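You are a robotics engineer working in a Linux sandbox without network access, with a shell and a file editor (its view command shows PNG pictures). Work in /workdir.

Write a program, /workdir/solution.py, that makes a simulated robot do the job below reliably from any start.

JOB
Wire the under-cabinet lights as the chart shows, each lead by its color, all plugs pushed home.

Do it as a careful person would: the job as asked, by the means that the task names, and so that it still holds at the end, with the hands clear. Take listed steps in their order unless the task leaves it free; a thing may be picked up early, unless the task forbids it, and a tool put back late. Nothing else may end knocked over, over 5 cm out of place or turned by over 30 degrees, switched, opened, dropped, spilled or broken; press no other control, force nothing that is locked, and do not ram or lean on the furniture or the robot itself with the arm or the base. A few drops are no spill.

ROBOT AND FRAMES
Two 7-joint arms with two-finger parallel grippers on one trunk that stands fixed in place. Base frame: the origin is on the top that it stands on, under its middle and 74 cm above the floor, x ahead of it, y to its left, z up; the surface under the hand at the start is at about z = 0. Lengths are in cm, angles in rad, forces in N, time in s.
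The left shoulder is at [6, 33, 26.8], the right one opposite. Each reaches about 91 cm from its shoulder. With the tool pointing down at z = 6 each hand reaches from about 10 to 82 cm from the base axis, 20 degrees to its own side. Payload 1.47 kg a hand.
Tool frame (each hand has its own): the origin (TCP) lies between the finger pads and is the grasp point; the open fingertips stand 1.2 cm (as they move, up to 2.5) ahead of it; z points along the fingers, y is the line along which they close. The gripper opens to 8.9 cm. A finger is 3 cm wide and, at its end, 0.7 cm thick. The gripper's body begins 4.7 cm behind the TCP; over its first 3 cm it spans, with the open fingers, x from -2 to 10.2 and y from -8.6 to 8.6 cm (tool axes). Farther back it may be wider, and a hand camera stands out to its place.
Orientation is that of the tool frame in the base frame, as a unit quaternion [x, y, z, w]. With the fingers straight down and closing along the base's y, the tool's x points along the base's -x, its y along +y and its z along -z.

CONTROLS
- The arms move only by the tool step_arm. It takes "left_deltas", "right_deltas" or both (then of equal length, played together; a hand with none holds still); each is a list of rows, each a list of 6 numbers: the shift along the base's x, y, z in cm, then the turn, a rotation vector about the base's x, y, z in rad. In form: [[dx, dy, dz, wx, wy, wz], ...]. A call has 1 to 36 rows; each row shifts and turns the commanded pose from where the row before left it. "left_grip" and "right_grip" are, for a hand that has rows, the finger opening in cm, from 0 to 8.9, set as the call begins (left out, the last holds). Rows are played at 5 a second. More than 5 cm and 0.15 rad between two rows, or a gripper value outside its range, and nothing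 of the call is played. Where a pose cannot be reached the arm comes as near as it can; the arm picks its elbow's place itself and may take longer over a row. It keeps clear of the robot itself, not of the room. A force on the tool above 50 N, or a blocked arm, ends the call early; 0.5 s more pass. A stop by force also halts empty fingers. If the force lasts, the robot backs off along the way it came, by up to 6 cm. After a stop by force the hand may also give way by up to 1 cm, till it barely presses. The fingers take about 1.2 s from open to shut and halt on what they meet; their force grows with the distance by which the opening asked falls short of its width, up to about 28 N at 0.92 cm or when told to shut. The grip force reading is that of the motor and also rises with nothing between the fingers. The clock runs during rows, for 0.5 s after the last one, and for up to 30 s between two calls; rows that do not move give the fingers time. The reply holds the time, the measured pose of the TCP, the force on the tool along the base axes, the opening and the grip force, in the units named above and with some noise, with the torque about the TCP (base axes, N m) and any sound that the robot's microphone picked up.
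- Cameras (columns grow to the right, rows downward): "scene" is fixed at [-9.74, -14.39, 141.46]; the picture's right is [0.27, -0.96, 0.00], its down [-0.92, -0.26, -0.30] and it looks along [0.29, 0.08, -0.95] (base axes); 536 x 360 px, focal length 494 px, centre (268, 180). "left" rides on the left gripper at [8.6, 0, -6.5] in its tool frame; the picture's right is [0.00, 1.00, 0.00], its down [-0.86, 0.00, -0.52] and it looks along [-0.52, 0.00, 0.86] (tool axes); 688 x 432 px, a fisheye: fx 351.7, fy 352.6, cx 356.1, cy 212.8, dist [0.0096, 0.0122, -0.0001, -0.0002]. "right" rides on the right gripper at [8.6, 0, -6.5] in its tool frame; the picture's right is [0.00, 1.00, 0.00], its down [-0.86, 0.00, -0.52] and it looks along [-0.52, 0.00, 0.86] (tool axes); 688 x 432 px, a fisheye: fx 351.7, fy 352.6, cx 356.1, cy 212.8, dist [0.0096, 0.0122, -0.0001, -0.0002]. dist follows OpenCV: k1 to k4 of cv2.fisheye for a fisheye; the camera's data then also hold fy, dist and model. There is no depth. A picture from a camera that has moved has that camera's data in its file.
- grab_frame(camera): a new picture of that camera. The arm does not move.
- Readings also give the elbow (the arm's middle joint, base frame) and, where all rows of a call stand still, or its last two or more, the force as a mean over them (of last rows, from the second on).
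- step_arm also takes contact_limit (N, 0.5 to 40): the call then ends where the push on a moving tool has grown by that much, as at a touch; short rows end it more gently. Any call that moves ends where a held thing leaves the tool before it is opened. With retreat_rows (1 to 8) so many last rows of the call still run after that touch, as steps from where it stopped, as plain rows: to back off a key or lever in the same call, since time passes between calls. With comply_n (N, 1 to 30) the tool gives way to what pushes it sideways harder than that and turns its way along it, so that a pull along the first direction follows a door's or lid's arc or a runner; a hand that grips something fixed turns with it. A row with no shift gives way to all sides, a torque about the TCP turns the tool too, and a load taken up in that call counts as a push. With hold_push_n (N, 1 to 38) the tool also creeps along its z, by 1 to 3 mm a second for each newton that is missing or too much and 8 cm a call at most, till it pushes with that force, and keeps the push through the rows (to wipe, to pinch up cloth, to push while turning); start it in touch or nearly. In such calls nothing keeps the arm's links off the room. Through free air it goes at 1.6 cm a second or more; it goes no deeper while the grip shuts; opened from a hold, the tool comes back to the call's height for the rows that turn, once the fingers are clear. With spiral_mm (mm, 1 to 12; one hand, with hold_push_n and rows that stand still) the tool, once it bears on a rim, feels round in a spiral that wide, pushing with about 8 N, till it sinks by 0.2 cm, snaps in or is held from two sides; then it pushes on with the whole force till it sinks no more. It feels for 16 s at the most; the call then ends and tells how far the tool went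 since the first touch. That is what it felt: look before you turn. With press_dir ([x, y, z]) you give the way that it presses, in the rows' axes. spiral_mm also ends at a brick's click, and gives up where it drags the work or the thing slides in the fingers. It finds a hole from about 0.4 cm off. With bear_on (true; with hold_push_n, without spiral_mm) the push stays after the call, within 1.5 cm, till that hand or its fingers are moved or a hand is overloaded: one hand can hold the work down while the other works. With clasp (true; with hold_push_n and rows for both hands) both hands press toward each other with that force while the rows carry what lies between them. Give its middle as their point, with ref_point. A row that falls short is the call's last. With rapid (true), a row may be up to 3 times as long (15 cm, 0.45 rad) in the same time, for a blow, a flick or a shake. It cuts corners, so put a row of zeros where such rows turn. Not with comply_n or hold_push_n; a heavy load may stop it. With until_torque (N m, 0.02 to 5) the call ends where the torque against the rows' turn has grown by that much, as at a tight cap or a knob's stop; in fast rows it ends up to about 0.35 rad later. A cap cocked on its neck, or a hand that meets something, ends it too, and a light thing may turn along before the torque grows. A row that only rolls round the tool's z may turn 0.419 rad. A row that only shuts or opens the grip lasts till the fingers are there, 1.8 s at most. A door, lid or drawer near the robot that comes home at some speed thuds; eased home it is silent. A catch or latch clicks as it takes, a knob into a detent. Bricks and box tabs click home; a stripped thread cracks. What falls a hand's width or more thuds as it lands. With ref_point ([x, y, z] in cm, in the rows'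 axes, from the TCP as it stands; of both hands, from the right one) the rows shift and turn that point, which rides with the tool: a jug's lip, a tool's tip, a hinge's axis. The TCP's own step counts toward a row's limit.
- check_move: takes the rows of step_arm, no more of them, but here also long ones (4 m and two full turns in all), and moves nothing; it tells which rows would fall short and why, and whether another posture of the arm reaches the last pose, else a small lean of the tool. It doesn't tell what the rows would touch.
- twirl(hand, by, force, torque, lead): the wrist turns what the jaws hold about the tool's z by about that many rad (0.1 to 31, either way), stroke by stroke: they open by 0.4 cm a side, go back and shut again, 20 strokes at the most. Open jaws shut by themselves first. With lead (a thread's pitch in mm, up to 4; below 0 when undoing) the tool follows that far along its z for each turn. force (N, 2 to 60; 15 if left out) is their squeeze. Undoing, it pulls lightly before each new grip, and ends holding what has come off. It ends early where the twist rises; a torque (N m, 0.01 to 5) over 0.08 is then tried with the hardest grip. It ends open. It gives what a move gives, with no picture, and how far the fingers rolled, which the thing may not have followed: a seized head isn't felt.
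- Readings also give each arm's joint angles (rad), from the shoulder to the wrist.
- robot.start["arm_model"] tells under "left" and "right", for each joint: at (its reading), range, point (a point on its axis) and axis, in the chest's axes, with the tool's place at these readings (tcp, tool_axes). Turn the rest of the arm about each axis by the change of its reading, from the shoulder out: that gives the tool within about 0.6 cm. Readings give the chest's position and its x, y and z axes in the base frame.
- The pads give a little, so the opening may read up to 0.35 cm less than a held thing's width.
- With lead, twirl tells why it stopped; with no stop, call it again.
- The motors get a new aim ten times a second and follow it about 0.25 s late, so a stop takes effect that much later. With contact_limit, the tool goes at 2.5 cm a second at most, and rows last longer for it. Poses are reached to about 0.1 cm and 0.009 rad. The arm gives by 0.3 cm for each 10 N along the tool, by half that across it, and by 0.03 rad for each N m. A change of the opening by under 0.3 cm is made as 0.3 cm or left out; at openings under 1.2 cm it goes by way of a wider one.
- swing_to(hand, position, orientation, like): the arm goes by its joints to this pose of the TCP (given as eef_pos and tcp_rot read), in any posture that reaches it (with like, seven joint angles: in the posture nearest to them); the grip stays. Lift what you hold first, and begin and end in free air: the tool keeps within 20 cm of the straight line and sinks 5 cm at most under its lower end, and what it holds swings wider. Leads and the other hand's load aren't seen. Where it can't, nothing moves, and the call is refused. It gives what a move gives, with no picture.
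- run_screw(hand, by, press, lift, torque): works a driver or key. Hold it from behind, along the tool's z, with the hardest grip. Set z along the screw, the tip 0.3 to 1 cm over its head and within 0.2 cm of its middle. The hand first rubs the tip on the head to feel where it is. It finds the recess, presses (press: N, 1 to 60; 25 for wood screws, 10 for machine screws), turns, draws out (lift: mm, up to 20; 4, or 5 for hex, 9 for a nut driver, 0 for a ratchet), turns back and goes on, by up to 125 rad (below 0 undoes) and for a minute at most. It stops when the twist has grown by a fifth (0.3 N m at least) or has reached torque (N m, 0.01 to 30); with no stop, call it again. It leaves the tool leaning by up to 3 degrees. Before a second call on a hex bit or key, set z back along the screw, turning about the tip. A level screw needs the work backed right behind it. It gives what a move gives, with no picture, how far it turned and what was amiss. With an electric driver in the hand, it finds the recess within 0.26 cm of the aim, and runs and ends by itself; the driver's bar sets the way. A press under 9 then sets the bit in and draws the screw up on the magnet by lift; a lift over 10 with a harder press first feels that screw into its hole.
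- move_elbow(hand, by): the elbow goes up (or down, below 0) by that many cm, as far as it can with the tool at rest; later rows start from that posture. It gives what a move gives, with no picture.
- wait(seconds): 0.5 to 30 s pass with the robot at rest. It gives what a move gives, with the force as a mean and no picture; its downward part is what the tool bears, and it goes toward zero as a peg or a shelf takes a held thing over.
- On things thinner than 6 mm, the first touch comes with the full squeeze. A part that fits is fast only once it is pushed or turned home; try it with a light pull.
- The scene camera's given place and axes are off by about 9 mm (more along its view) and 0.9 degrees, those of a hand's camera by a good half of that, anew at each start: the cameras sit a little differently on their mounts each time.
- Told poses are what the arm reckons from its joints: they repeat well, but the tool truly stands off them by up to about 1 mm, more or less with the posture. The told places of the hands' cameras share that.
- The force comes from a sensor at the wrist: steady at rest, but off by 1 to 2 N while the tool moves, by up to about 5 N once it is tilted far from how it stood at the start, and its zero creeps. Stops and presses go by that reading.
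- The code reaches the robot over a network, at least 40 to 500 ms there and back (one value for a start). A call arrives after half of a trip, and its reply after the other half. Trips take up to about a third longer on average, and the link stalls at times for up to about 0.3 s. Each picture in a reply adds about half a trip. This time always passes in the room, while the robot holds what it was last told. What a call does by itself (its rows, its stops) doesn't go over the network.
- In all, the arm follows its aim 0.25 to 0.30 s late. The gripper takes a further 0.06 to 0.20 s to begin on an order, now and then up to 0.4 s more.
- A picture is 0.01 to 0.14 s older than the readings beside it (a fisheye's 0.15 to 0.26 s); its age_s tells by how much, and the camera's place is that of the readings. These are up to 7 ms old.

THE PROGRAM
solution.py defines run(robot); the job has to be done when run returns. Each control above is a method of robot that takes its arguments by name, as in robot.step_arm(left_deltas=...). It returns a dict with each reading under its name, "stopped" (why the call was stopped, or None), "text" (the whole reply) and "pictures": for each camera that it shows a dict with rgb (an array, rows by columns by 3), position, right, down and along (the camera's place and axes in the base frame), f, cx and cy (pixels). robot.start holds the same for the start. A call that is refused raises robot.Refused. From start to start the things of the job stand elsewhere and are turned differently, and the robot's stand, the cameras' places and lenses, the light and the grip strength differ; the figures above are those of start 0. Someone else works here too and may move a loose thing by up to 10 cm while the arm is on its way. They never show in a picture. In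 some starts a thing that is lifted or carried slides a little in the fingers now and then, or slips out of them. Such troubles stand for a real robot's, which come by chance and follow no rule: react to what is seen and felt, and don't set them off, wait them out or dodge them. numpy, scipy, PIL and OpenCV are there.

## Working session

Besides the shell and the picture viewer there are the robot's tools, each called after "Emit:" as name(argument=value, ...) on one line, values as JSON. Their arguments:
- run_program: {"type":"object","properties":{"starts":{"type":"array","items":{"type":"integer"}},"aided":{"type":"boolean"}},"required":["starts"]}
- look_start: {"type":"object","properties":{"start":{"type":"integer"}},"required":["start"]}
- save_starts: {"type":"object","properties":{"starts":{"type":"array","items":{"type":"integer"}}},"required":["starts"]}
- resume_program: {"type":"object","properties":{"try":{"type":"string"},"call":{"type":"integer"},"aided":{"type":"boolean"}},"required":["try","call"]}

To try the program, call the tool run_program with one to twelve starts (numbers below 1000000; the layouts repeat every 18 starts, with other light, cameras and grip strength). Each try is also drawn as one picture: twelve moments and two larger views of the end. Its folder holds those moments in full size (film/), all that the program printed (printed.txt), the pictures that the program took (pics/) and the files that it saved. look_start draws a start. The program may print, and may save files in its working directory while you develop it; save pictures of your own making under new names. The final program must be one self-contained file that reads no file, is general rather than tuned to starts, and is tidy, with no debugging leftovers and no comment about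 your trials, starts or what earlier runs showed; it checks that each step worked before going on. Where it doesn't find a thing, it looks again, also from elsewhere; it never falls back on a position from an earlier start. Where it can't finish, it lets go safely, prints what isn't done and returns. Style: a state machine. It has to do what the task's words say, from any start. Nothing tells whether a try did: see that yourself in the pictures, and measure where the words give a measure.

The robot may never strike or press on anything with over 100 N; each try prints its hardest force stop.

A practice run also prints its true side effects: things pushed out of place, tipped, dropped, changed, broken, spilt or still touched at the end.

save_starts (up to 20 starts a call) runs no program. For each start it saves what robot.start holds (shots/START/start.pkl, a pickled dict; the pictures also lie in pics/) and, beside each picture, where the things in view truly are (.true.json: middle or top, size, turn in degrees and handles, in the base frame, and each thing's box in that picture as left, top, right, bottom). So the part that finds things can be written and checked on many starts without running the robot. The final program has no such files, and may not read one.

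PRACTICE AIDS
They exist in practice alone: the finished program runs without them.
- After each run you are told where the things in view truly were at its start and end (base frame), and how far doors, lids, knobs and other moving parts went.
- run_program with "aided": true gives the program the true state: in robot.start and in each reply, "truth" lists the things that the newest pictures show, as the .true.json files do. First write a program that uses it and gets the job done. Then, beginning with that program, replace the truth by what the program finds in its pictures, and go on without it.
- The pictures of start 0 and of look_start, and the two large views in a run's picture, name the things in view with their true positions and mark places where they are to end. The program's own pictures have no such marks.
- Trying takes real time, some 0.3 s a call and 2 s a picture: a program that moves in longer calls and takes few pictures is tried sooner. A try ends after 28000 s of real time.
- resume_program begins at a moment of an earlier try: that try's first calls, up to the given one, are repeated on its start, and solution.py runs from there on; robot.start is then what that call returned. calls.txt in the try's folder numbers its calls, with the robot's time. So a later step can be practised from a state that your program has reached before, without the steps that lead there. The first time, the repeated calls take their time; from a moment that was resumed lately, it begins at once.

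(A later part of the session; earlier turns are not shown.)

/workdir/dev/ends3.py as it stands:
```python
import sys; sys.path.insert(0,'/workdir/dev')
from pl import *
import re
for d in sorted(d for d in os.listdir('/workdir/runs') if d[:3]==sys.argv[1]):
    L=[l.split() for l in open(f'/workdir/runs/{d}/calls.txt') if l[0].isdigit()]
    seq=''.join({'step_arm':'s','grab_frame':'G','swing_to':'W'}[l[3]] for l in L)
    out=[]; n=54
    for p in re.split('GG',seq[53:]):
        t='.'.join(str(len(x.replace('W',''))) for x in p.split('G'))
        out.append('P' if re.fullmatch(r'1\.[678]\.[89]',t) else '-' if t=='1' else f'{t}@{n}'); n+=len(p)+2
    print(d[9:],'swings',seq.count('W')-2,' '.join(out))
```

Emit:
run_program(starts=[512,513,514,515,516,517,519,520,521,523,524,537])

```text
start 512: the program ran to its end; ended at 915 s after 366 calls; force stops 0; side effects: none; picture: runs/041_start512/film.png
truly, at the start (base frame, cm): yellow lead middle [26.4, 33.0, 0.3]; yellow plug middle [37.1, 38.0, 0.6], turned -79.0 degrees; yellow plug middle [38.2, 32.1, 0.6], turned -79.0 degrees; black lead middle [22.2, 18.4, 0.3]; black plug middle [33.7, 16.0, 0.6], turned -116.0 degrees; black plug middle [31.1, 10.7, 0.6], turned -116.0 degrees; red lead middle [21.8, -0.3, 0.3]; red plug middle [33.3, 2.6, 0.6], turned -90.0 degrees; red plug middle [33.2, -3.4, 0.6], turned -90.0 degrees; blue lead middle [17.7, -9.4, 0.3]; blue plug middle [29.4, -7.5, 0.6], turned -95.0 degrees; blue plug middle [28.8, -13.4, 0.6], turned -95.0 degrees; green lead middle [15.5, -21.7, 0.3]; green plug middle [27.3, -22.2, 0.6], turned -107.0 degrees; green plug middle [25.5, -27.9, 0.6], turned -107.0 degrees; wiring chart middle [71.3, 5.3, 13.3], turned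 -90.0 degrees
truly, at the end (base frame, cm): yellow lead middle [31.5, 22.3, 2.0]; yellow plug middle [41.1, 34.5, 3.2], turned -90.0 degrees; yellow plug middle [41.1, 10.1, 3.2], turned -90.0 degrees; black lead middle [30.0, 19.5, 1.5]; black plug middle [41.1, 24.5, 3.2], turned -90.0 degrees; black plug middle [41.1, 14.3, 3.2], turned -90.0 degrees; red lead middle [29.9, -2.7, 1.5]; red plug middle [41.1, 1.7, 3.2], turned -90.0 degrees; red plug middle [41.1, -8.0, 3.2], turned -90.0 degrees; blue lead middle [31.2, -5.5, 1.9]; blue plug middle [41.1, 5.9, 3.2], turned -90.0 degrees; blue plug middle [41.1, -16.9, 3.2], turned -90.0 degrees; green lead middle [29.9, -25.7, 1.7]; green plug middle [41.1, -21.1, 3.2], turned -89.0 degrees; green plug middle [41.1, -30.5, 3.3], turned -90.0 degrees; bumper holder middle [17.0, 87.2, 0.8], turned 0.0 degrees
All 10 plugs are home.

start 513: the program ran to its end; ended at 845 s after 348 calls; force stops 0; side effects: none; picture: runs/041_start513/film.png
truly, at the start (base frame, cm): yellow lead middle [25.6, 40.9, 0.3]; yellow plug middle [37.4, 41.6, 0.6], turned -101.0 degrees; yellow plug middle [36.2, 35.7, 0.6], turned -101.0 degrees; black lead middle [22.7, 31.2, 0.3]; black plug middle [34.5, 32.1, 0.6], turned -101.0 degrees; black plug middle [33.4, 26.2, 0.6], turned -101.0 degrees; red lead middle [24.9, 11.7, 0.3]; red plug middle [35.1, 17.7, 0.6], turned -74.0 degrees; red plug middle [36.7, 11.9, 0.6], turned -74.0 degrees; blue lead middle [19.8, -4.3, 0.4]; blue plug middle [30.8, 0.2, 0.6], turned -84.0 degrees; blue plug middle [31.5, -5.8, 0.6], turned -83.0 degrees; green lead middle [25.7, -7.7, 0.3]; green plug middle [36.5, -12.5, 0.6], turned -129.0 degrees; green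 plug middle [32.7, -17.2, 0.6], turned -127.0 degrees; wiring chart middle [70.9, 12.0, 13.3], turned -90.0 degrees
truly, at the end (base frame, cm): yellow lead middle [31.5, 32.4, 1.9]; yellow plug middle [41.1, 44.5, 3.2], turned -90.0 degrees; yellow plug middle [41.1, 20.1, 3.2], turned -91.0 degrees; black lead middle [30.0, 29.1, 1.5]; black plug middle [41.1, 34.5, 3.2], turned -91.0 degrees; black plug middle [41.1, 24.3, 3.2], turned -90.0 degrees; red lead middle [29.9, 6.9, 1.6]; red plug middle [41.1, 11.7, 3.2], turned -90.0 degrees; red plug middle [41.1, 2.0, 3.2], turned -90.0 degrees; blue lead middle [31.3, 4.6, 1.6]; blue plug middle [41.1, 15.9, 3.2], turned -90.0 degrees; blue plug middle [41.1, -6.9, 3.2], turned -90.0 degrees; green lead middle [29.9, -16.0, 1.6]; green plug middle [41.1, -11.1, 3.2], turned -90.0 degrees; green plug middle [41.1, -20.5, 3.2], turned -90.0 degrees
All 10 plugs are home.

start 514: the program ran to its end; ended at 855 s after 368 calls; force stops 0; side effects: none; picture: runs/041_start514/film.png
truly, at the start (base frame, cm): yellow lead middle [13.2, 16.4, 0.3]; yellow plug middle [24.8, 18.8, 0.6], turned -93.0 degrees; yellow plug middle [24.5, 12.8, 0.6], turned -93.0 degrees; black lead middle [13.4, 7.1, 0.4]; black plug middle [25.0, 9.6, 0.6], turned -92.0 degrees; black plug middle [24.6, 3.6, 0.7], turned -93.0 degrees; red lead middle [21.5, -0.8, 0.3]; red plug middle [32.3, -5.6, 0.6], turned -129.0 degrees; red plug middle [28.6, -10.3, 0.6], turned -129.0 degrees; blue lead middle [21.4, -20.9, 0.3]; blue plug middle [32.5, -18.5, 0.6], turned -95.0 degrees; blue plug middle [33.1, -24.5, 0.6], turned -94.0 degrees; green lead middle [13.6, -20.9, 0.4]; green plug middle [25.4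, -19.1, 0.6], turned -96.0 degrees; green plug middle [24.5, -25.0, 0.6], turned -92.0 degrees; wiring chart middle [65.9, -3.0, 13.3], turned -90.0 degrees
truly, at the end (base frame, cm): yellow lead middle [26.6, 17.3, 1.5]; yellow plug middle [36.1, 29.5, 3.2], turned -90.0 degrees; yellow plug middle [36.1, 5.1, 3.2], turned -90.0 degrees; black lead middle [25.0, 14.6, 1.6]; black plug middle [36.1, 19.5, 3.2], turned -90.0 degrees; black plug middle [36.1, 9.3, 3.2], turned -90.0 degrees; red lead middle [24.9, -8.3, 1.5]; red plug middle [36.1, -3.3, 3.2], turned -90.0 degrees; red plug middle [36.1, -13.0, 3.2], turned -89.0 degrees; blue lead middle [26.2, -10.5, 1.9]; blue plug middle [36.1, 0.9, 3.2], turned -90.0 degrees; blue plug middle [36.1, -21.9, 3.2], turned -90.0 degrees; green lead middle [24.9, -31.0, 1.7]; green plug middle [36.1, -26.1, 3.3], turned -90.0 degrees; green plug middle [36.1, -35.5, 3.2], turned -90.0 degrees; bumper holder middle [12.0, 82.2, 0.8], turned 0.0 degrees
All 10 plugs are home.

start 515: the program ran to its end; ended at 805 s after 347 calls; force stops 0; side effects: none; picture: runs/041_start515/film.png
truly, at the start (base frame, cm): yellow lead middle [23.7, 31.9, 0.3]; yellow plug middle [35.3, 29.7, 0.6], turned -115.0 degrees; yellow plug middle [32.7, 24.3, 0.6], turned -115.0 degrees; black lead middle [24.4, 17.9, 0.3]; black plug middle [36.1, 18.7, 0.6], turned -101.0 degrees; black plug middle [35.0, 12.8, 0.6], turned -101.0 degrees; red lead middle [22.0, -2.9, 0.3]; red plug middle [29.4, 6.3, 0.6], turned -53.0 degrees; red plug middle [32.9, 1.5, 0.6], turned -53.0 degrees; blue lead middle [20.2, -13.4, 0.3]; blue plug middle [33.4, -13.3, 0.6], turned -96.0 degrees; blue plug middle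 [29.1, -16.8, 0.6], turned -84.0 degrees; green lead middle [22.5, -23.2, 0.3]; green plug middle [33.2, -26.8, 0.6], turned -123.0 degrees; green plug middle [30.8, -32.2, 0.6], turned -127.0 degrees; wiring chart middle [70.9, 2.0, 13.3], turned -90.0 degrees
truly, at the end (base frame, cm): yellow lead middle [31.5, 22.4, 1.9]; yellow plug middle [41.1, 34.5, 3.2], turned -90.0 degrees; yellow plug middle [41.1, 10.1, 3.2], turned -91.0 degrees; black lead middle [30.0, 19.1, 1.5]; black plug middle [41.1, 24.5, 3.2], turned -90.0 degrees; black plug middle [41.1, 14.3, 3.2], turned -91.0 degrees; red lead middle [29.9, -3.1, 1.6]; red plug middle [41.1, 1.7, 3.2], turned -90.0 degrees; red plug middle [41.1, -8.0, 3.2], turned -90.0 degrees; blue lead middle [31.3, -5.5, 1.6]; blue plug middle [41.1, 5.9, 3.2], turned -90.0 degrees; blue plug middle [41.1, -16.9, 3.2], turned -90.0 degrees; green lead middle [29.9, -25.6, 1.5]; green plug middle [41.1, -21.1, 3.2], turned -90.0 degrees; green plug middle [41.1, -30.5, 3.2], turned -90.0 degrees; bumper holder middle [17.0, 87.2, 0.8], turned 0.0 degrees
All 10 plugs are home.

start 516: the program ran to its end; ended at 771 s after 347 calls; force stops 0; side effects: none; picture: runs/041_start516/film.png
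truly, at the start (base frame, cm): yellow lead middle [23.8, 35.8, 0.3]; yellow plug middle [35.0, 32.4, 0.6], turned -122.0 degrees; yellow plug middle [31.9, 27.3, 0.6], turned -122.0 degrees; black lead middle [20.2, 7.3, 0.6]; black plug middle [28.4, 16.0, 0.6], turned -57.0 degrees; black plug middle [31.4, 10.6, 0.7], turned -59.0 degrees; red lead middle [26.3, 5.9, 0.4]; red plug middle [37.8, 3.6, 0.6], turned -115.0 degrees; red plug middle [35.3, -1.8, 0.6], turned -116.0 degrees; blue lead middle [18.7, -6.7, 0.3]; blue plug middle [30.5, -6.0, 0.6], turned -101.0 degrees; blue plug middle [29.3, -11.9, 0.6], turned -101.0 degrees; green lead middle [25.7, -25.0, 0.3]; green plug middle [37.2, -22.7, 0.6], turned -94.0 degrees; green plug middle [36.9, -28.7, 0.6], turned -94.0 degrees; wiring chart middle [70.9, 2.0, 13.3], turned -90.0 degrees
truly, at the end (base frame, cm): yellow lead middle [31.5, 22.3, 1.7]; yellow plug middle [41.1, 34.5, 3.2], turned -90.0 degrees; yellow plug middle [41.1, 10.1, 3.2], turned -90.0 degrees; black lead middle [32.8, 13.9, 1.8]; black plug middle [41.1, 24.5, 3.2], turned -90.0 degrees; black plug middle [41.1, 14.3, 3.2], turned -90.0 degrees; red lead middle [30.9, 0.2, 1.5]; red plug middle [41.1, 1.7, 3.2], turned -90.0 degrees; red plug middle [41.1, -8.0, 3.2], turned -90.0 degrees; blue lead middle [31.2, -5.4, 1.7]; blue plug middle [41.1, 5.9, 3.2], turned -90.0 degrees; blue plug middle [41.1, -16.9, 3.2], turned -90.0 degrees; green lead middle [29.9, -25.7, 1.6]; green plug middle [41.1, -21.1, 3.2], turned -91.0 degrees; green plug middle [41.1, -30.5, 3.2], turned -90.0 degrees; bumper holder middle [17.0, 87.2, 0.8], turned 0.0 degrees
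All 10 plugs are home.

start 517: the program ran to its end; ended at 949 s after 419 calls; force stops 0; side effects: none; picture: runs/041_start517/film.png
truly, at the start (base frame, cm): yellow lead middle [22.6, 18.2, 0.3]; yellow plug middle [32.2, 24.9, 0.6], turned -70.0 degrees; yellow plug middle [34.3, 19.3, 0.6], turned -70.0 degrees; black lead middle [25.9, 6.6, 0.3]; black plug middle [36.8, 11.1, 0.6], turned -83.0 degrees; black plug middle [37.6, 5.1, 0.6], turned -83.0 degrees; red lead middle [23.6, -8.5, 0.4]; red plug middle [32.3, -0.1, 0.6], turned -60.0 degrees; red plug middle [34.5, -5.0, 0.6], turned -59.0 degrees; blue lead middle [24.4, -18.5, 0.5]; blue plug middle [36.0, -18.9, 0.6], turned -105.0 degrees; blue plug middle [34.6, -24.7, 0.6], turned -106.0 degrees; green lead middle [23.7, -37.4, 0.3]; green plug middle [34.2, -32.0, 0.6], turned -78.0 degrees; green plug middle [35.5, -37.9, 0.6], turned -78.0 degrees; wiring chart middle [70.9, -3.0, 13.3], turned -90.0 degrees
truly, at the end (base frame, cm): yellow lead middle [31.5, 17.4, 1.9]; yellow plug middle [41.1, 29.5, 3.2], turned -90.0 degrees; yellow plug middle [41.1, 5.1, 3.3], turned -90.0 degrees; black lead middle [30.0, 14.4, 1.4]; black plug middle [41.1, 19.5, 3.2], turned -90.0 degrees; black plug middle [41.1, 9.3, 3.2], turned -90.0 degrees; red lead middle [31.6, -5.5, 1.7]; red plug middle [41.1, -3.3, 3.2], turned -90.0 degrees; red plug middle [41.1, -13.0, 3.2], turned -90.0 degrees; blue lead middle [31.3, -10.5, 2.1]; blue plug middle [41.1, 0.9, 3.2], turned -90.0 degrees; blue plug middle [41.1, -21.9, 3.2], turned -90.0 degrees; green lead middle [29.9, -30.6, 1.6]; green plug middle [41.1, -26.1, 3.2], turned -90.0 degrees; green plug middle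 [41.1, -35.5, 3.2], turned -90.0 degrees; bumper holder middle [17.0, 82.2, 0.8], turned 0.0 degrees
All 10 plugs are home.

start 519: the program ran to its end; ended at 826 s after 365 calls; force stops 0; side effects: none; picture: runs/041_start519/film.png
truly, at the start (base frame, cm): yellow lead middle [22.0, 16.5, 0.3]; yellow plug middle [29.9, 25.2, 0.6], turned -55.0 degrees; yellow plug middle [33.3, 20.3, 0.6], turned -56.0 degrees; black lead middle [19.2, 7.7, 0.4]; black plug middle [28.5, 14.8, 0.6], turned -66.0 degrees; black plug middle [30.9, 9.4, 0.6], turned -69.0 degrees; red lead middle [26.2, -8.9, 0.3]; red plug middle [36.9, -3.8, 0.6], turned -79.0 degrees; red plug middle [38.0, -9.7, 0.6], turned -79.0 degrees; blue lead middle [26.3, -27.5, 0.4]; blue plug middle [35.0, -19.2, 0.6], turned -59.0 degrees; blue plug middle [37.5, -24.7, 0.6], turned -61.0 degrees; green lead middle [22.6, -33.2, 0.3]; green plug middle [33.9, -35.4, 0.6], turned -115.0 degrees; green plug middle [32.3, -40.1, 0.6], turned -113.0 degrees; wiring chart middle [71.4, -1.8, 13.3], turned -90.0 degrees
truly, at the end (base frame, cm): yellow lead middle [31.5, 17.4, 1.9]; yellow plug middle [41.1, 29.5, 3.2], turned -90.0 degrees; yellow plug middle [41.1, 5.1, 3.2], turned -90.0 degrees; black lead middle [30.0, 14.1, 1.5]; black plug middle [41.1, 19.5, 3.2], turned -91.0 degrees; black plug middle [41.1, 9.3, 3.2], turned -90.0 degrees; red lead middle [29.9, -8.3, 1.5]; red plug middle [41.1, -3.3, 3.2], turned -90.0 degrees; red plug middle [41.1, -13.0, 3.2], turned -90.0 degrees; blue lead middle [31.2, -10.5, 2.0]; blue plug middle [41.1, 0.9, 3.2], turned -90.0 degrees; blue plug middle [41.1, -21.9, 3.3], turned -90.0 degrees; green lead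 middle [29.9, -31.1, 1.6]; green plug middle [41.1, -26.1, 3.2], turned -90.0 degrees; green plug middle [41.1, -35.5, 3.2], turned -91.0 degrees; bumper holder middle [17.0, 82.2, 0.8], turned 0.0 degrees
All 10 plugs are home.

start 520: the program ran to its end; ended at 872 s after 362 calls; force stops 0; side effects: none; picture: runs/041_start520/film.png
truly, at the start (base frame, cm): yellow lead middle [12.0, 14.3, 0.3]; yellow plug middle [22.8, 19.1, 0.6], turned -81.0 degrees; yellow plug middle [23.8, 13.2, 0.7], turned -81.0 degrees; black lead middle [26.2, 13.3, 0.3]; black plug middle [37.2, 17.4, 0.6], turned -84.0 degrees; black plug middle [37.8, 11.5, 0.6], turned -84.0 degrees; red lead middle [23.7, -0.7, 0.3]; red plug middle [35.4, -2.5, 0.6], turned -113.0 degrees; red plug middle [33.0, -8.0, 0.6], turned -113.0 degrees; blue lead middle [23.1, -18.0, 0.3]; blue plug middle [34.3, -21.8, 0.6], turned -123.0 degrees; blue plug middle [31.0, -26.8, 0.6], turned -123.0 degrees; green lead middle [17.3, -42.7, 0.3]; green plug middle [26.6, -35.5, 0.6], turned -67.0 degrees; green plug middle [28.9, -41.0, 0.6], turned -67.0 degrees; wiring chart middle [71.8, -6.7, 13.3], turned -90.0 degrees
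truly, at the end (base frame, cm): yellow lead middle [31.5, 12.3, 2.0]; yellow plug middle [41.1, 24.5, 3.2], turned -90.0 degrees; yellow plug middle [41.1, 0.1, 3.2], turned -90.0 degrees; black lead middle [30.0, 9.8, 1.5]; black plug middle [41.1, 14.5, 3.2], turned -90.0 degrees; black plug middle [41.1, 4.3, 3.2], turned -90.0 degrees; red lead middle [29.9, -13.3, 1.5]; red plug middle [41.1, -8.3, 3.2], turned -90.0 degrees; red plug middle [41.1, -18.0, 3.2], turned -90.0 degrees; blue lead middle [31.2, -15.5, 1.9]; blue plug middle [41.1, -4.1, 3.2], turned -90.0 degrees; blue plug middle [41.1, -26.9, 3.2], turned -90.0 degrees; green lead middle [29.9, -35.9, 1.6]; green plug middle [41.1, -31.1, 3.2], turned -90.0 degrees; green plug middle [41.1, -40.5, 3.2], turned -91.0 degrees; bumper holder middle [17.0, 77.2, 0.8], turned 0.0 degrees
All 10 plugs are home.

start 521: the program ran to its end; ended at 847 s after 364 calls; force stops 0; side effects: none; picture: runs/041_start521/film.png
truly, at the start (base frame, cm): yellow lead middle [26.1, 33.5, 0.3]; yellow plug middle [37.6, 36.3, 0.6], turned -91.0 degrees; yellow plug middle [37.5, 30.3, 0.6], turned -91.0 degrees; black lead middle [25.6, 13.0, 0.3]; black plug middle [36.8, 16.6, 0.6], turned -87.0 degrees; black plug middle [37.1, 10.6, 0.6], turned -87.0 degrees; red lead middle [25.3, 0.5, 0.5]; red plug middle [35.3, 6.7, 0.6], turned -73.0 degrees; red plug middle [37.0, 1.3, 0.7], turned -73.0 degrees; blue lead middle [25.9, -1.9, 0.4]; blue plug middle [37.1, -5.0, 0.6], turned -117.0 degrees; blue plug middle [34.4, -10.3, 0.6], turned -122.0 degrees; green lead middle [26.9, -35.9, 0.3]; green plug middle [37.6, -31.1, 0.6], turned -81.0 degrees; green plug middle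 [38.6, -37.0, 0.6], turned -81.0 degrees; wiring chart middle [70.9, 2.0, 13.3], turned -90.0 degrees
truly, at the end (base frame, cm): yellow lead middle [31.5, 22.3, 2.0]; yellow plug middle [41.1, 34.5, 3.2], turned -90.0 degrees; yellow plug middle [41.1, 10.1, 3.2], turned -90.0 degrees; black lead middle [30.0, 19.6, 1.5]; black plug middle [41.1, 24.5, 3.2], turned -90.0 degrees; black plug middle [41.1, 14.3, 3.2], turned -90.0 degrees; red lead middle [29.9, -3.3, 1.5]; red plug middle [41.1, 1.7, 3.2], turned -89.0 degrees; red plug middle [41.1, -8.0, 3.2], turned -90.0 degrees; blue lead middle [31.2, -5.5, 1.9]; blue plug middle [41.1, 5.9, 3.2], turned -90.0 degrees; blue plug middle [41.1, -16.9, 3.2], turned -90.0 degrees; green lead middle [29.9, -25.7, 1.6]; green plug middle [41.1, -21.1, 3.2], turned -90.0 degrees; green plug middle [41.1, -30.5, 3.2], turned -90.0 degrees; bumper holder middle [17.0, 87.2, 0.8], turned 0.0 degrees
All 10 plugs are home.

start 523: the program ran to its end; ended at 900 s after 380 calls; force stops 0; side effects: none; picture: runs/041_start523/film.png
truly, at the start (base frame, cm): yellow lead middle [26.1, 24.9, 0.3]; yellow plug middle [36.2, 30.9, 0.6], turned -74.0 degrees; yellow plug middle [37.9, 25.2, 0.6], turned -74.0 degrees; black lead middle [18.4, 15.4, 0.3]; black plug middle [30.1, 17.0, 0.6], turned -97.0 degrees; black plug middle [29.3, 11.1, 0.6], turned -97.0 degrees; red lead middle [23.6, -2.7, 0.4]; red plug middle [32.0, 5.3, 0.6], turned -64.0 degrees; red plug middle [35.3, 0.2, 0.7], turned -62.0 degrees; blue lead middle [25.6, -3.9, 0.4]; blue plug middle [37.3, -5.0, 0.6], turned -109.0 degrees; blue plug middle [35.3, -10.6, 0.6], turned -110.0 degrees; green lead middle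 [20.7, -14.9, 0.3]; green plug middle [31.6, -18.9, 0.6], turned -119.0 degrees; green plug middle [28.5, -23.9, 0.6], turned -127.0 degrees; wiring chart middle [71.6, 3.7, 13.3], turned -90.0 degrees
truly, at the end (base frame, cm): yellow lead middle [31.5, 22.3, 1.9]; yellow plug middle [41.1, 34.5, 3.2], turned -89.0 degrees; yellow plug middle [41.1, 10.1, 3.2], turned -90.0 degrees; black lead middle [30.0, 19.0, 1.4]; black plug middle [41.1, 24.5, 3.2], turned -90.0 degrees; black plug middle [41.1, 14.3, 3.2], turned -90.0 degrees; red lead middle [31.1, -4.2, 1.8]; red plug middle [41.1, -8.0, 3.3], turned -90.0 degrees; red plug middle [41.1, 1.7, 3.2], turned -89.0 degrees; blue lead middle [31.3, -5.6, 1.5]; blue plug middle [41.1, 5.9, 3.2], turned -90.0 degrees; blue plug middle [41.1, -16.9, 3.2], turned -90.0 degrees; green lead middle [29.9, -25.6, 1.6]; green plug middle [41.1, -21.1, 3.2], turned -89.0 degrees; green plug middle [41.1, -30.5, 3.2], turned -90.0 degrees; bumper holder middle [17.0, 87.2, 0.8], turned 0.0 degrees
All 10 plugs are home.

start 524: the program ran to its end; ended at 1019 s after 402 calls; force stops 0; side effects: none; picture: runs/041_start524/film.png
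truly, at the start (base frame, cm): yellow lead middle [18.3, 20.0, 0.4]; yellow plug middle [30.0, 20.4, 0.6], turned -102.0 degrees; yellow plug middle [28.8, 14.6, 0.6], turned -102.0 degrees; black lead middle [26.1, 16.0, 0.3]; black plug middle [37.8, 16.6, 0.6], turned -102.0 degrees; black plug middle [36.6, 10.8, 0.6], turned -102.0 degrees; red lead middle [20.8, -5.4, 0.3]; red plug middle [31.0, 0.5, 0.6], turned -74.0 degrees; red plug middle [32.6, -5.3, 0.6], turned -74.0 degrees; blue lead middle [26.0, -23.5, 0.3]; blue plug middle [36.7, -18.5, 0.6], turned -80.0 degrees; blue plug middle [37.7, -24.4, 0.6], turned -80.0 degrees; green lead middle [23.8, -41.9, 0.3]; green plug middle [35.2, -38.9, 0.6], turned -90.0 degrees; green plug middle [35.1, -44.9, 0.6], turned -90.0 degrees; wiring chart middle [71.6, -10.4, 13.3], turned -89.0 degrees
truly, at the end (base frame, cm): yellow lead middle [31.5, 12.3, 1.9]; yellow plug middle [41.1, 24.5, 3.2], turned -90.0 degrees; yellow plug middle [41.1, 0.1, 3.2], turned -89.0 degrees; black lead middle [30.0, 9.2, 1.4]; black plug middle [41.1, 14.5, 3.2], turned -90.0 degrees; black plug middle [41.1, 4.3, 3.2], turned -90.0 degrees; red lead middle [30.0, -12.6, 1.5]; red plug middle [41.1, -8.3, 3.2], turned -90.0 degrees; red plug middle [41.1, -18.0, 3.3], turned -90.0 degrees; blue lead middle [31.2, -15.5, 1.9]; blue plug middle [41.1, -4.1, 3.2], turned -90.0 degrees; blue plug middle [41.1, -26.9, 3.2], turned -90.0 degrees; green lead middle [29.9, -35.6, 1.6]; green plug middle [41.1, -31.1, 3.2], turned -90.0 degrees; green plug middle [41.1, -40.5, 3.2], turned -90.0 degrees; bumper holder middle [17.0, 77.2, 0.8], turned 0.0 degrees
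All 10 plugs are home.

start 537: the program ran to its end; ended at 912 s after 383 calls; force stops 0; side effects: none; picture: runs/041_start537/film.png
truly, at the start (base frame, cm): yellow lead middle [22.0, 16.5, 0.3]; yellow plug middle [29.9, 25.2, 0.6], turned -55.0 degrees; yellow plug middle [33.3, 20.3, 0.6], turned -56.0 degrees; black lead middle [19.2, 7.7, 0.4]; black plug middle [28.5, 14.8, 0.6], turned -66.0 degrees; black plug middle [30.9, 9.4, 0.6], turned -69.0 degrees; red lead middle [26.2, -8.9, 0.3]; red plug middle [36.9, -3.8, 0.6], turned -79.0 degrees; red plug middle [38.0, -9.7, 0.6], turned -79.0 degrees; blue lead middle [26.3, -27.5, 0.4]; blue plug middle [35.0, -19.2, 0.6], turned -59.0 degrees; blue plug middle [37.5, -24.7, 0.6], turned -61.0 degrees; green lead middle [22.6, -33.2, 0.3]; green plug middle [33.9, -35.4, 0.6], turned -115.0 degrees; green plug middle [32.3, -40.1, 0.6], turned -113.0 degrees; wiring chart middle [71.4, -1.8, 13.3], turned -90.0 degrees
truly, at the end (base frame, cm): yellow lead middle [31.5, 17.3, 1.9]; yellow plug middle [41.1, 29.5, 3.2], turned -90.0 degrees; yellow plug middle [41.1, 5.1, 3.2], turned -90.0 degrees; black lead middle [30.0, 14.1, 1.5]; black plug middle [41.1, 19.5, 3.2], turned -90.0 degrees; black plug middle [41.1, 9.3, 3.2], turned -90.0 degrees; red lead middle [29.9, -8.3, 1.5]; red plug middle [41.1, -3.3, 3.2], turned -90.0 degrees; red plug middle [41.1, -13.0, 3.2], turned -90.0 degrees; blue lead middle [31.2, -10.5, 1.9]; blue plug middle [41.1, 0.9, 3.2], turned -89.0 degrees; blue plug middle [41.1, -21.9, 3.2], turned -90.0 degrees; green lead middle [29.9, -31.2, 1.5]; green plug middle [41.1, -26.1, 3.2], turned -90.0 degrees; green plug middle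 [41.1, -35.5, 3.2], turned -90.0 degrees; bumper holder middle [17.0, 82.2, 0.8], turned 0.0 degrees
All 10 plugs are home.
```

```bash
cd /workdir && cmp solution.py dev/main_v041.py && echo same && wc -l solution.py && python -m py_compile solution.py && python dev/ends3.py 041 2>&1 | tail -40
```

```text
same
1417 solution.py
512 swings 1 - P P P P P P P P P 1.14@234 P 92@272 -
513 swings 0 - P P P P P P P P P P 95@251 -
514 swings 0 - P P P P P P P P 1.13@215 P P 95@271 -
515 swings 0 - P P P P P P P P P P 92@253 -
516 swings 0 - P P P P P P P P P P 92@253 -
517 swings 0 - P P P P P P P P P 1.1@233 - - 12@244 - - - - 14@270 1.13@286 P 94@323 -
519 swings 0 - P P P P P P P P 1.13@214 P P 93@270 -
520 swings 0 - P P P P P P P P 1.13@212 P P 92@268 -
521 swings 0 - P P P P P P P P P 1.13@232 P 94@268 -
523 swings 0 - P P P P P P P P - 1.1@219 - - 14@230 P P 92@286 -
524 swings 0 - P P P P P P P P P - - - - 12@244 - - - - 14@270 P 95@305 -
537 swings 0 - P P P P P P P P 1.1@217 - - 1.13@228 P P 94@287 -
```

```bash
cd /workdir && ls && grep -nE "open\(|pickle|np\.load|imread|imwrite|truth|\.save\(|json" solution.py; grep -nE "#" solution.py | head -80; grep -n "print(" solution.py
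```

```text
__pycache__
dev
pics
runs
shots
solution.py
start0
23:# The robot.
28:ELBOW_OUT = 14.0            # an elbow that leans out farther sinks as the hand goes down, and blocks the arm
33:WRIST_RANGE = 2.6           # how far the heading may turn from the line shoulder - wrist
35:REACH = (21.5, 68.0)        # from the shoulder to the wrist
36:FINGERTIP = 2.5             # ahead of the TCP while the fingers are nearly shut
39:KNUCKLE_THICKNESS = 1.7     # of a finger at the height of the sockets, with its tip on the bench
40:OPEN_TIP_CORNER = (0.75, 1.02)      # of a wide open finger: how far outside its pad, and ahead of the TCP
43:# The plugs, measured from the middle of the body.
49:RIM_RADIUS = 0.39           # of the bright ring round a socket's hole
51:# Handling.
55:HIGH_GRIP_Z = FINGERTIP + 0.55   # passes over cords that lie beside the plug
59:AIM_HIGH = 0.07             # a pin that meets the hole's upper rim slides in, on the lower rim it digs in
60:PULL_FORCE = 22.0           # the most with which a plug is drawn out of a socket
63:PLUG_SCORE = 0.55           # the least match of a plug's outline; a perfect one is 1.45
64:HOLD_SCORE = 0.4            # the least agreement of a held plug's outline with its colour; a perfect one is 0.8
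65:CLUTTER_COST = 6.0          # for each cm2 of other things under the fingers
66:POOR_GRIP = 3.0             # the cost from which a plug is rather drawn out by its cord
67:PLUG_GRIPS = (              # kind, place along the plug, opening, height, cost
72:CALIBRATION_VIEWS = (       # distance, turn of the hand, tilt, roll
76:# Colours: a lead's log(r/g), log(b/g) against the bench, and what an ink absorbs of r, g, b.
82:# ---------------------------------------------------------------- geometry
192:    snapped: bool = False   # its plug was heard going home
193:    jolts: int = 0          # the count of jolts when its plug was last pushed
194:    presses: int = 0        # how often its plug was pressed again
208:    score: float            # how clearly it shows; 0 for the place where its cord goes out of sight
209:    map: object             # the BenchMap or CordMap that shows it
218:    along: float            # from the plug's middle towards its pin
221:    cost: float             # how poor a choice it is
222:    slack: float = CORD_REACH   # how far it may be taken from the lead's other end
223:    flip: float = 0.0       # pi where the hand faces against the plug
224:    covered: bool = False   # whether another lead lies across the plug's nose, to be scooped up by a lift
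251:# ---------------------------------------------------------------- camera and arms
312:        self.popped = False         # a plug was heard leaving its socket
313:        self.jolts = 0              # touches, tugs and leads moved so far; any of them may have loosened a plug
415:# ---------------------------------------------------------------- finding the board, the sockets and the chart
496:    view.rgb = np.minimum(np.sort([other.rgb for other in views], axis=0)[-2], 110)    # only the fingers stay dark
610:        likeness = cv2.GaussianBlur(cv2.dilate(likeness, disc(6)), (0, 0), 3)    # the views differ by a millimetre
647:# ---------------------------------------------------------------- finding and gripping plugs
668:            least = (0.48 if colour == 'blue' else 0.35) * lengths[index]    # grey looks bluish on wood
673:        sheen = grey & (light < -0.2) & self.thick(grey | dark, 0.4)     # a black plug's top is as light as a pin
678:        self.sharp = np.linalg.norm(grid - view.eye, axis=-1) < 53.0     # near enough for every cord to show
847:        bridges = minimum_spanning_tree(gaps).toarray() > 0     # over the places where the cord is hidden
943:    ways = np.array([[z, 0, -x, 0], [0, 1, 0, 0], [x, 0, z, 0], [0, 0, 0, 1]])    # across the sight line and along it
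957:# ---------------------------------------------------------------- the job
965:        self.colours = None         # what the chart asks for, socket by socket
968:        self.misses = 0             # surveys in a row that led to no grip
969:        self.loose = {}             # for each open socket, its plug as last seen
970:        self.failures = []          # where grips went wrong
971:        self.shifts = Counter()     # by colour and kind of grip: leads moved since a plug last went home
972:        self.doubtful = []          # sockets whose plugs are to be pressed again
1000:    # -------- helpers
1085:        for _, grip in options:     # a move that has not helped gives way to other ones
1119:            if grip.kind == 'cord':     # the plug trails behind the fingers once it is drawn far enough
1183:    # -------- states: getting to know the work
1236:    # -------- states: one plug
1360:    # -------- states: the end
996:            print(f'All {len(self.sockets)} plugs are home.')
998:            print(f'Not done: {", ".join(missing) or "no lead is plugged in"}; {self.trouble}.')
```

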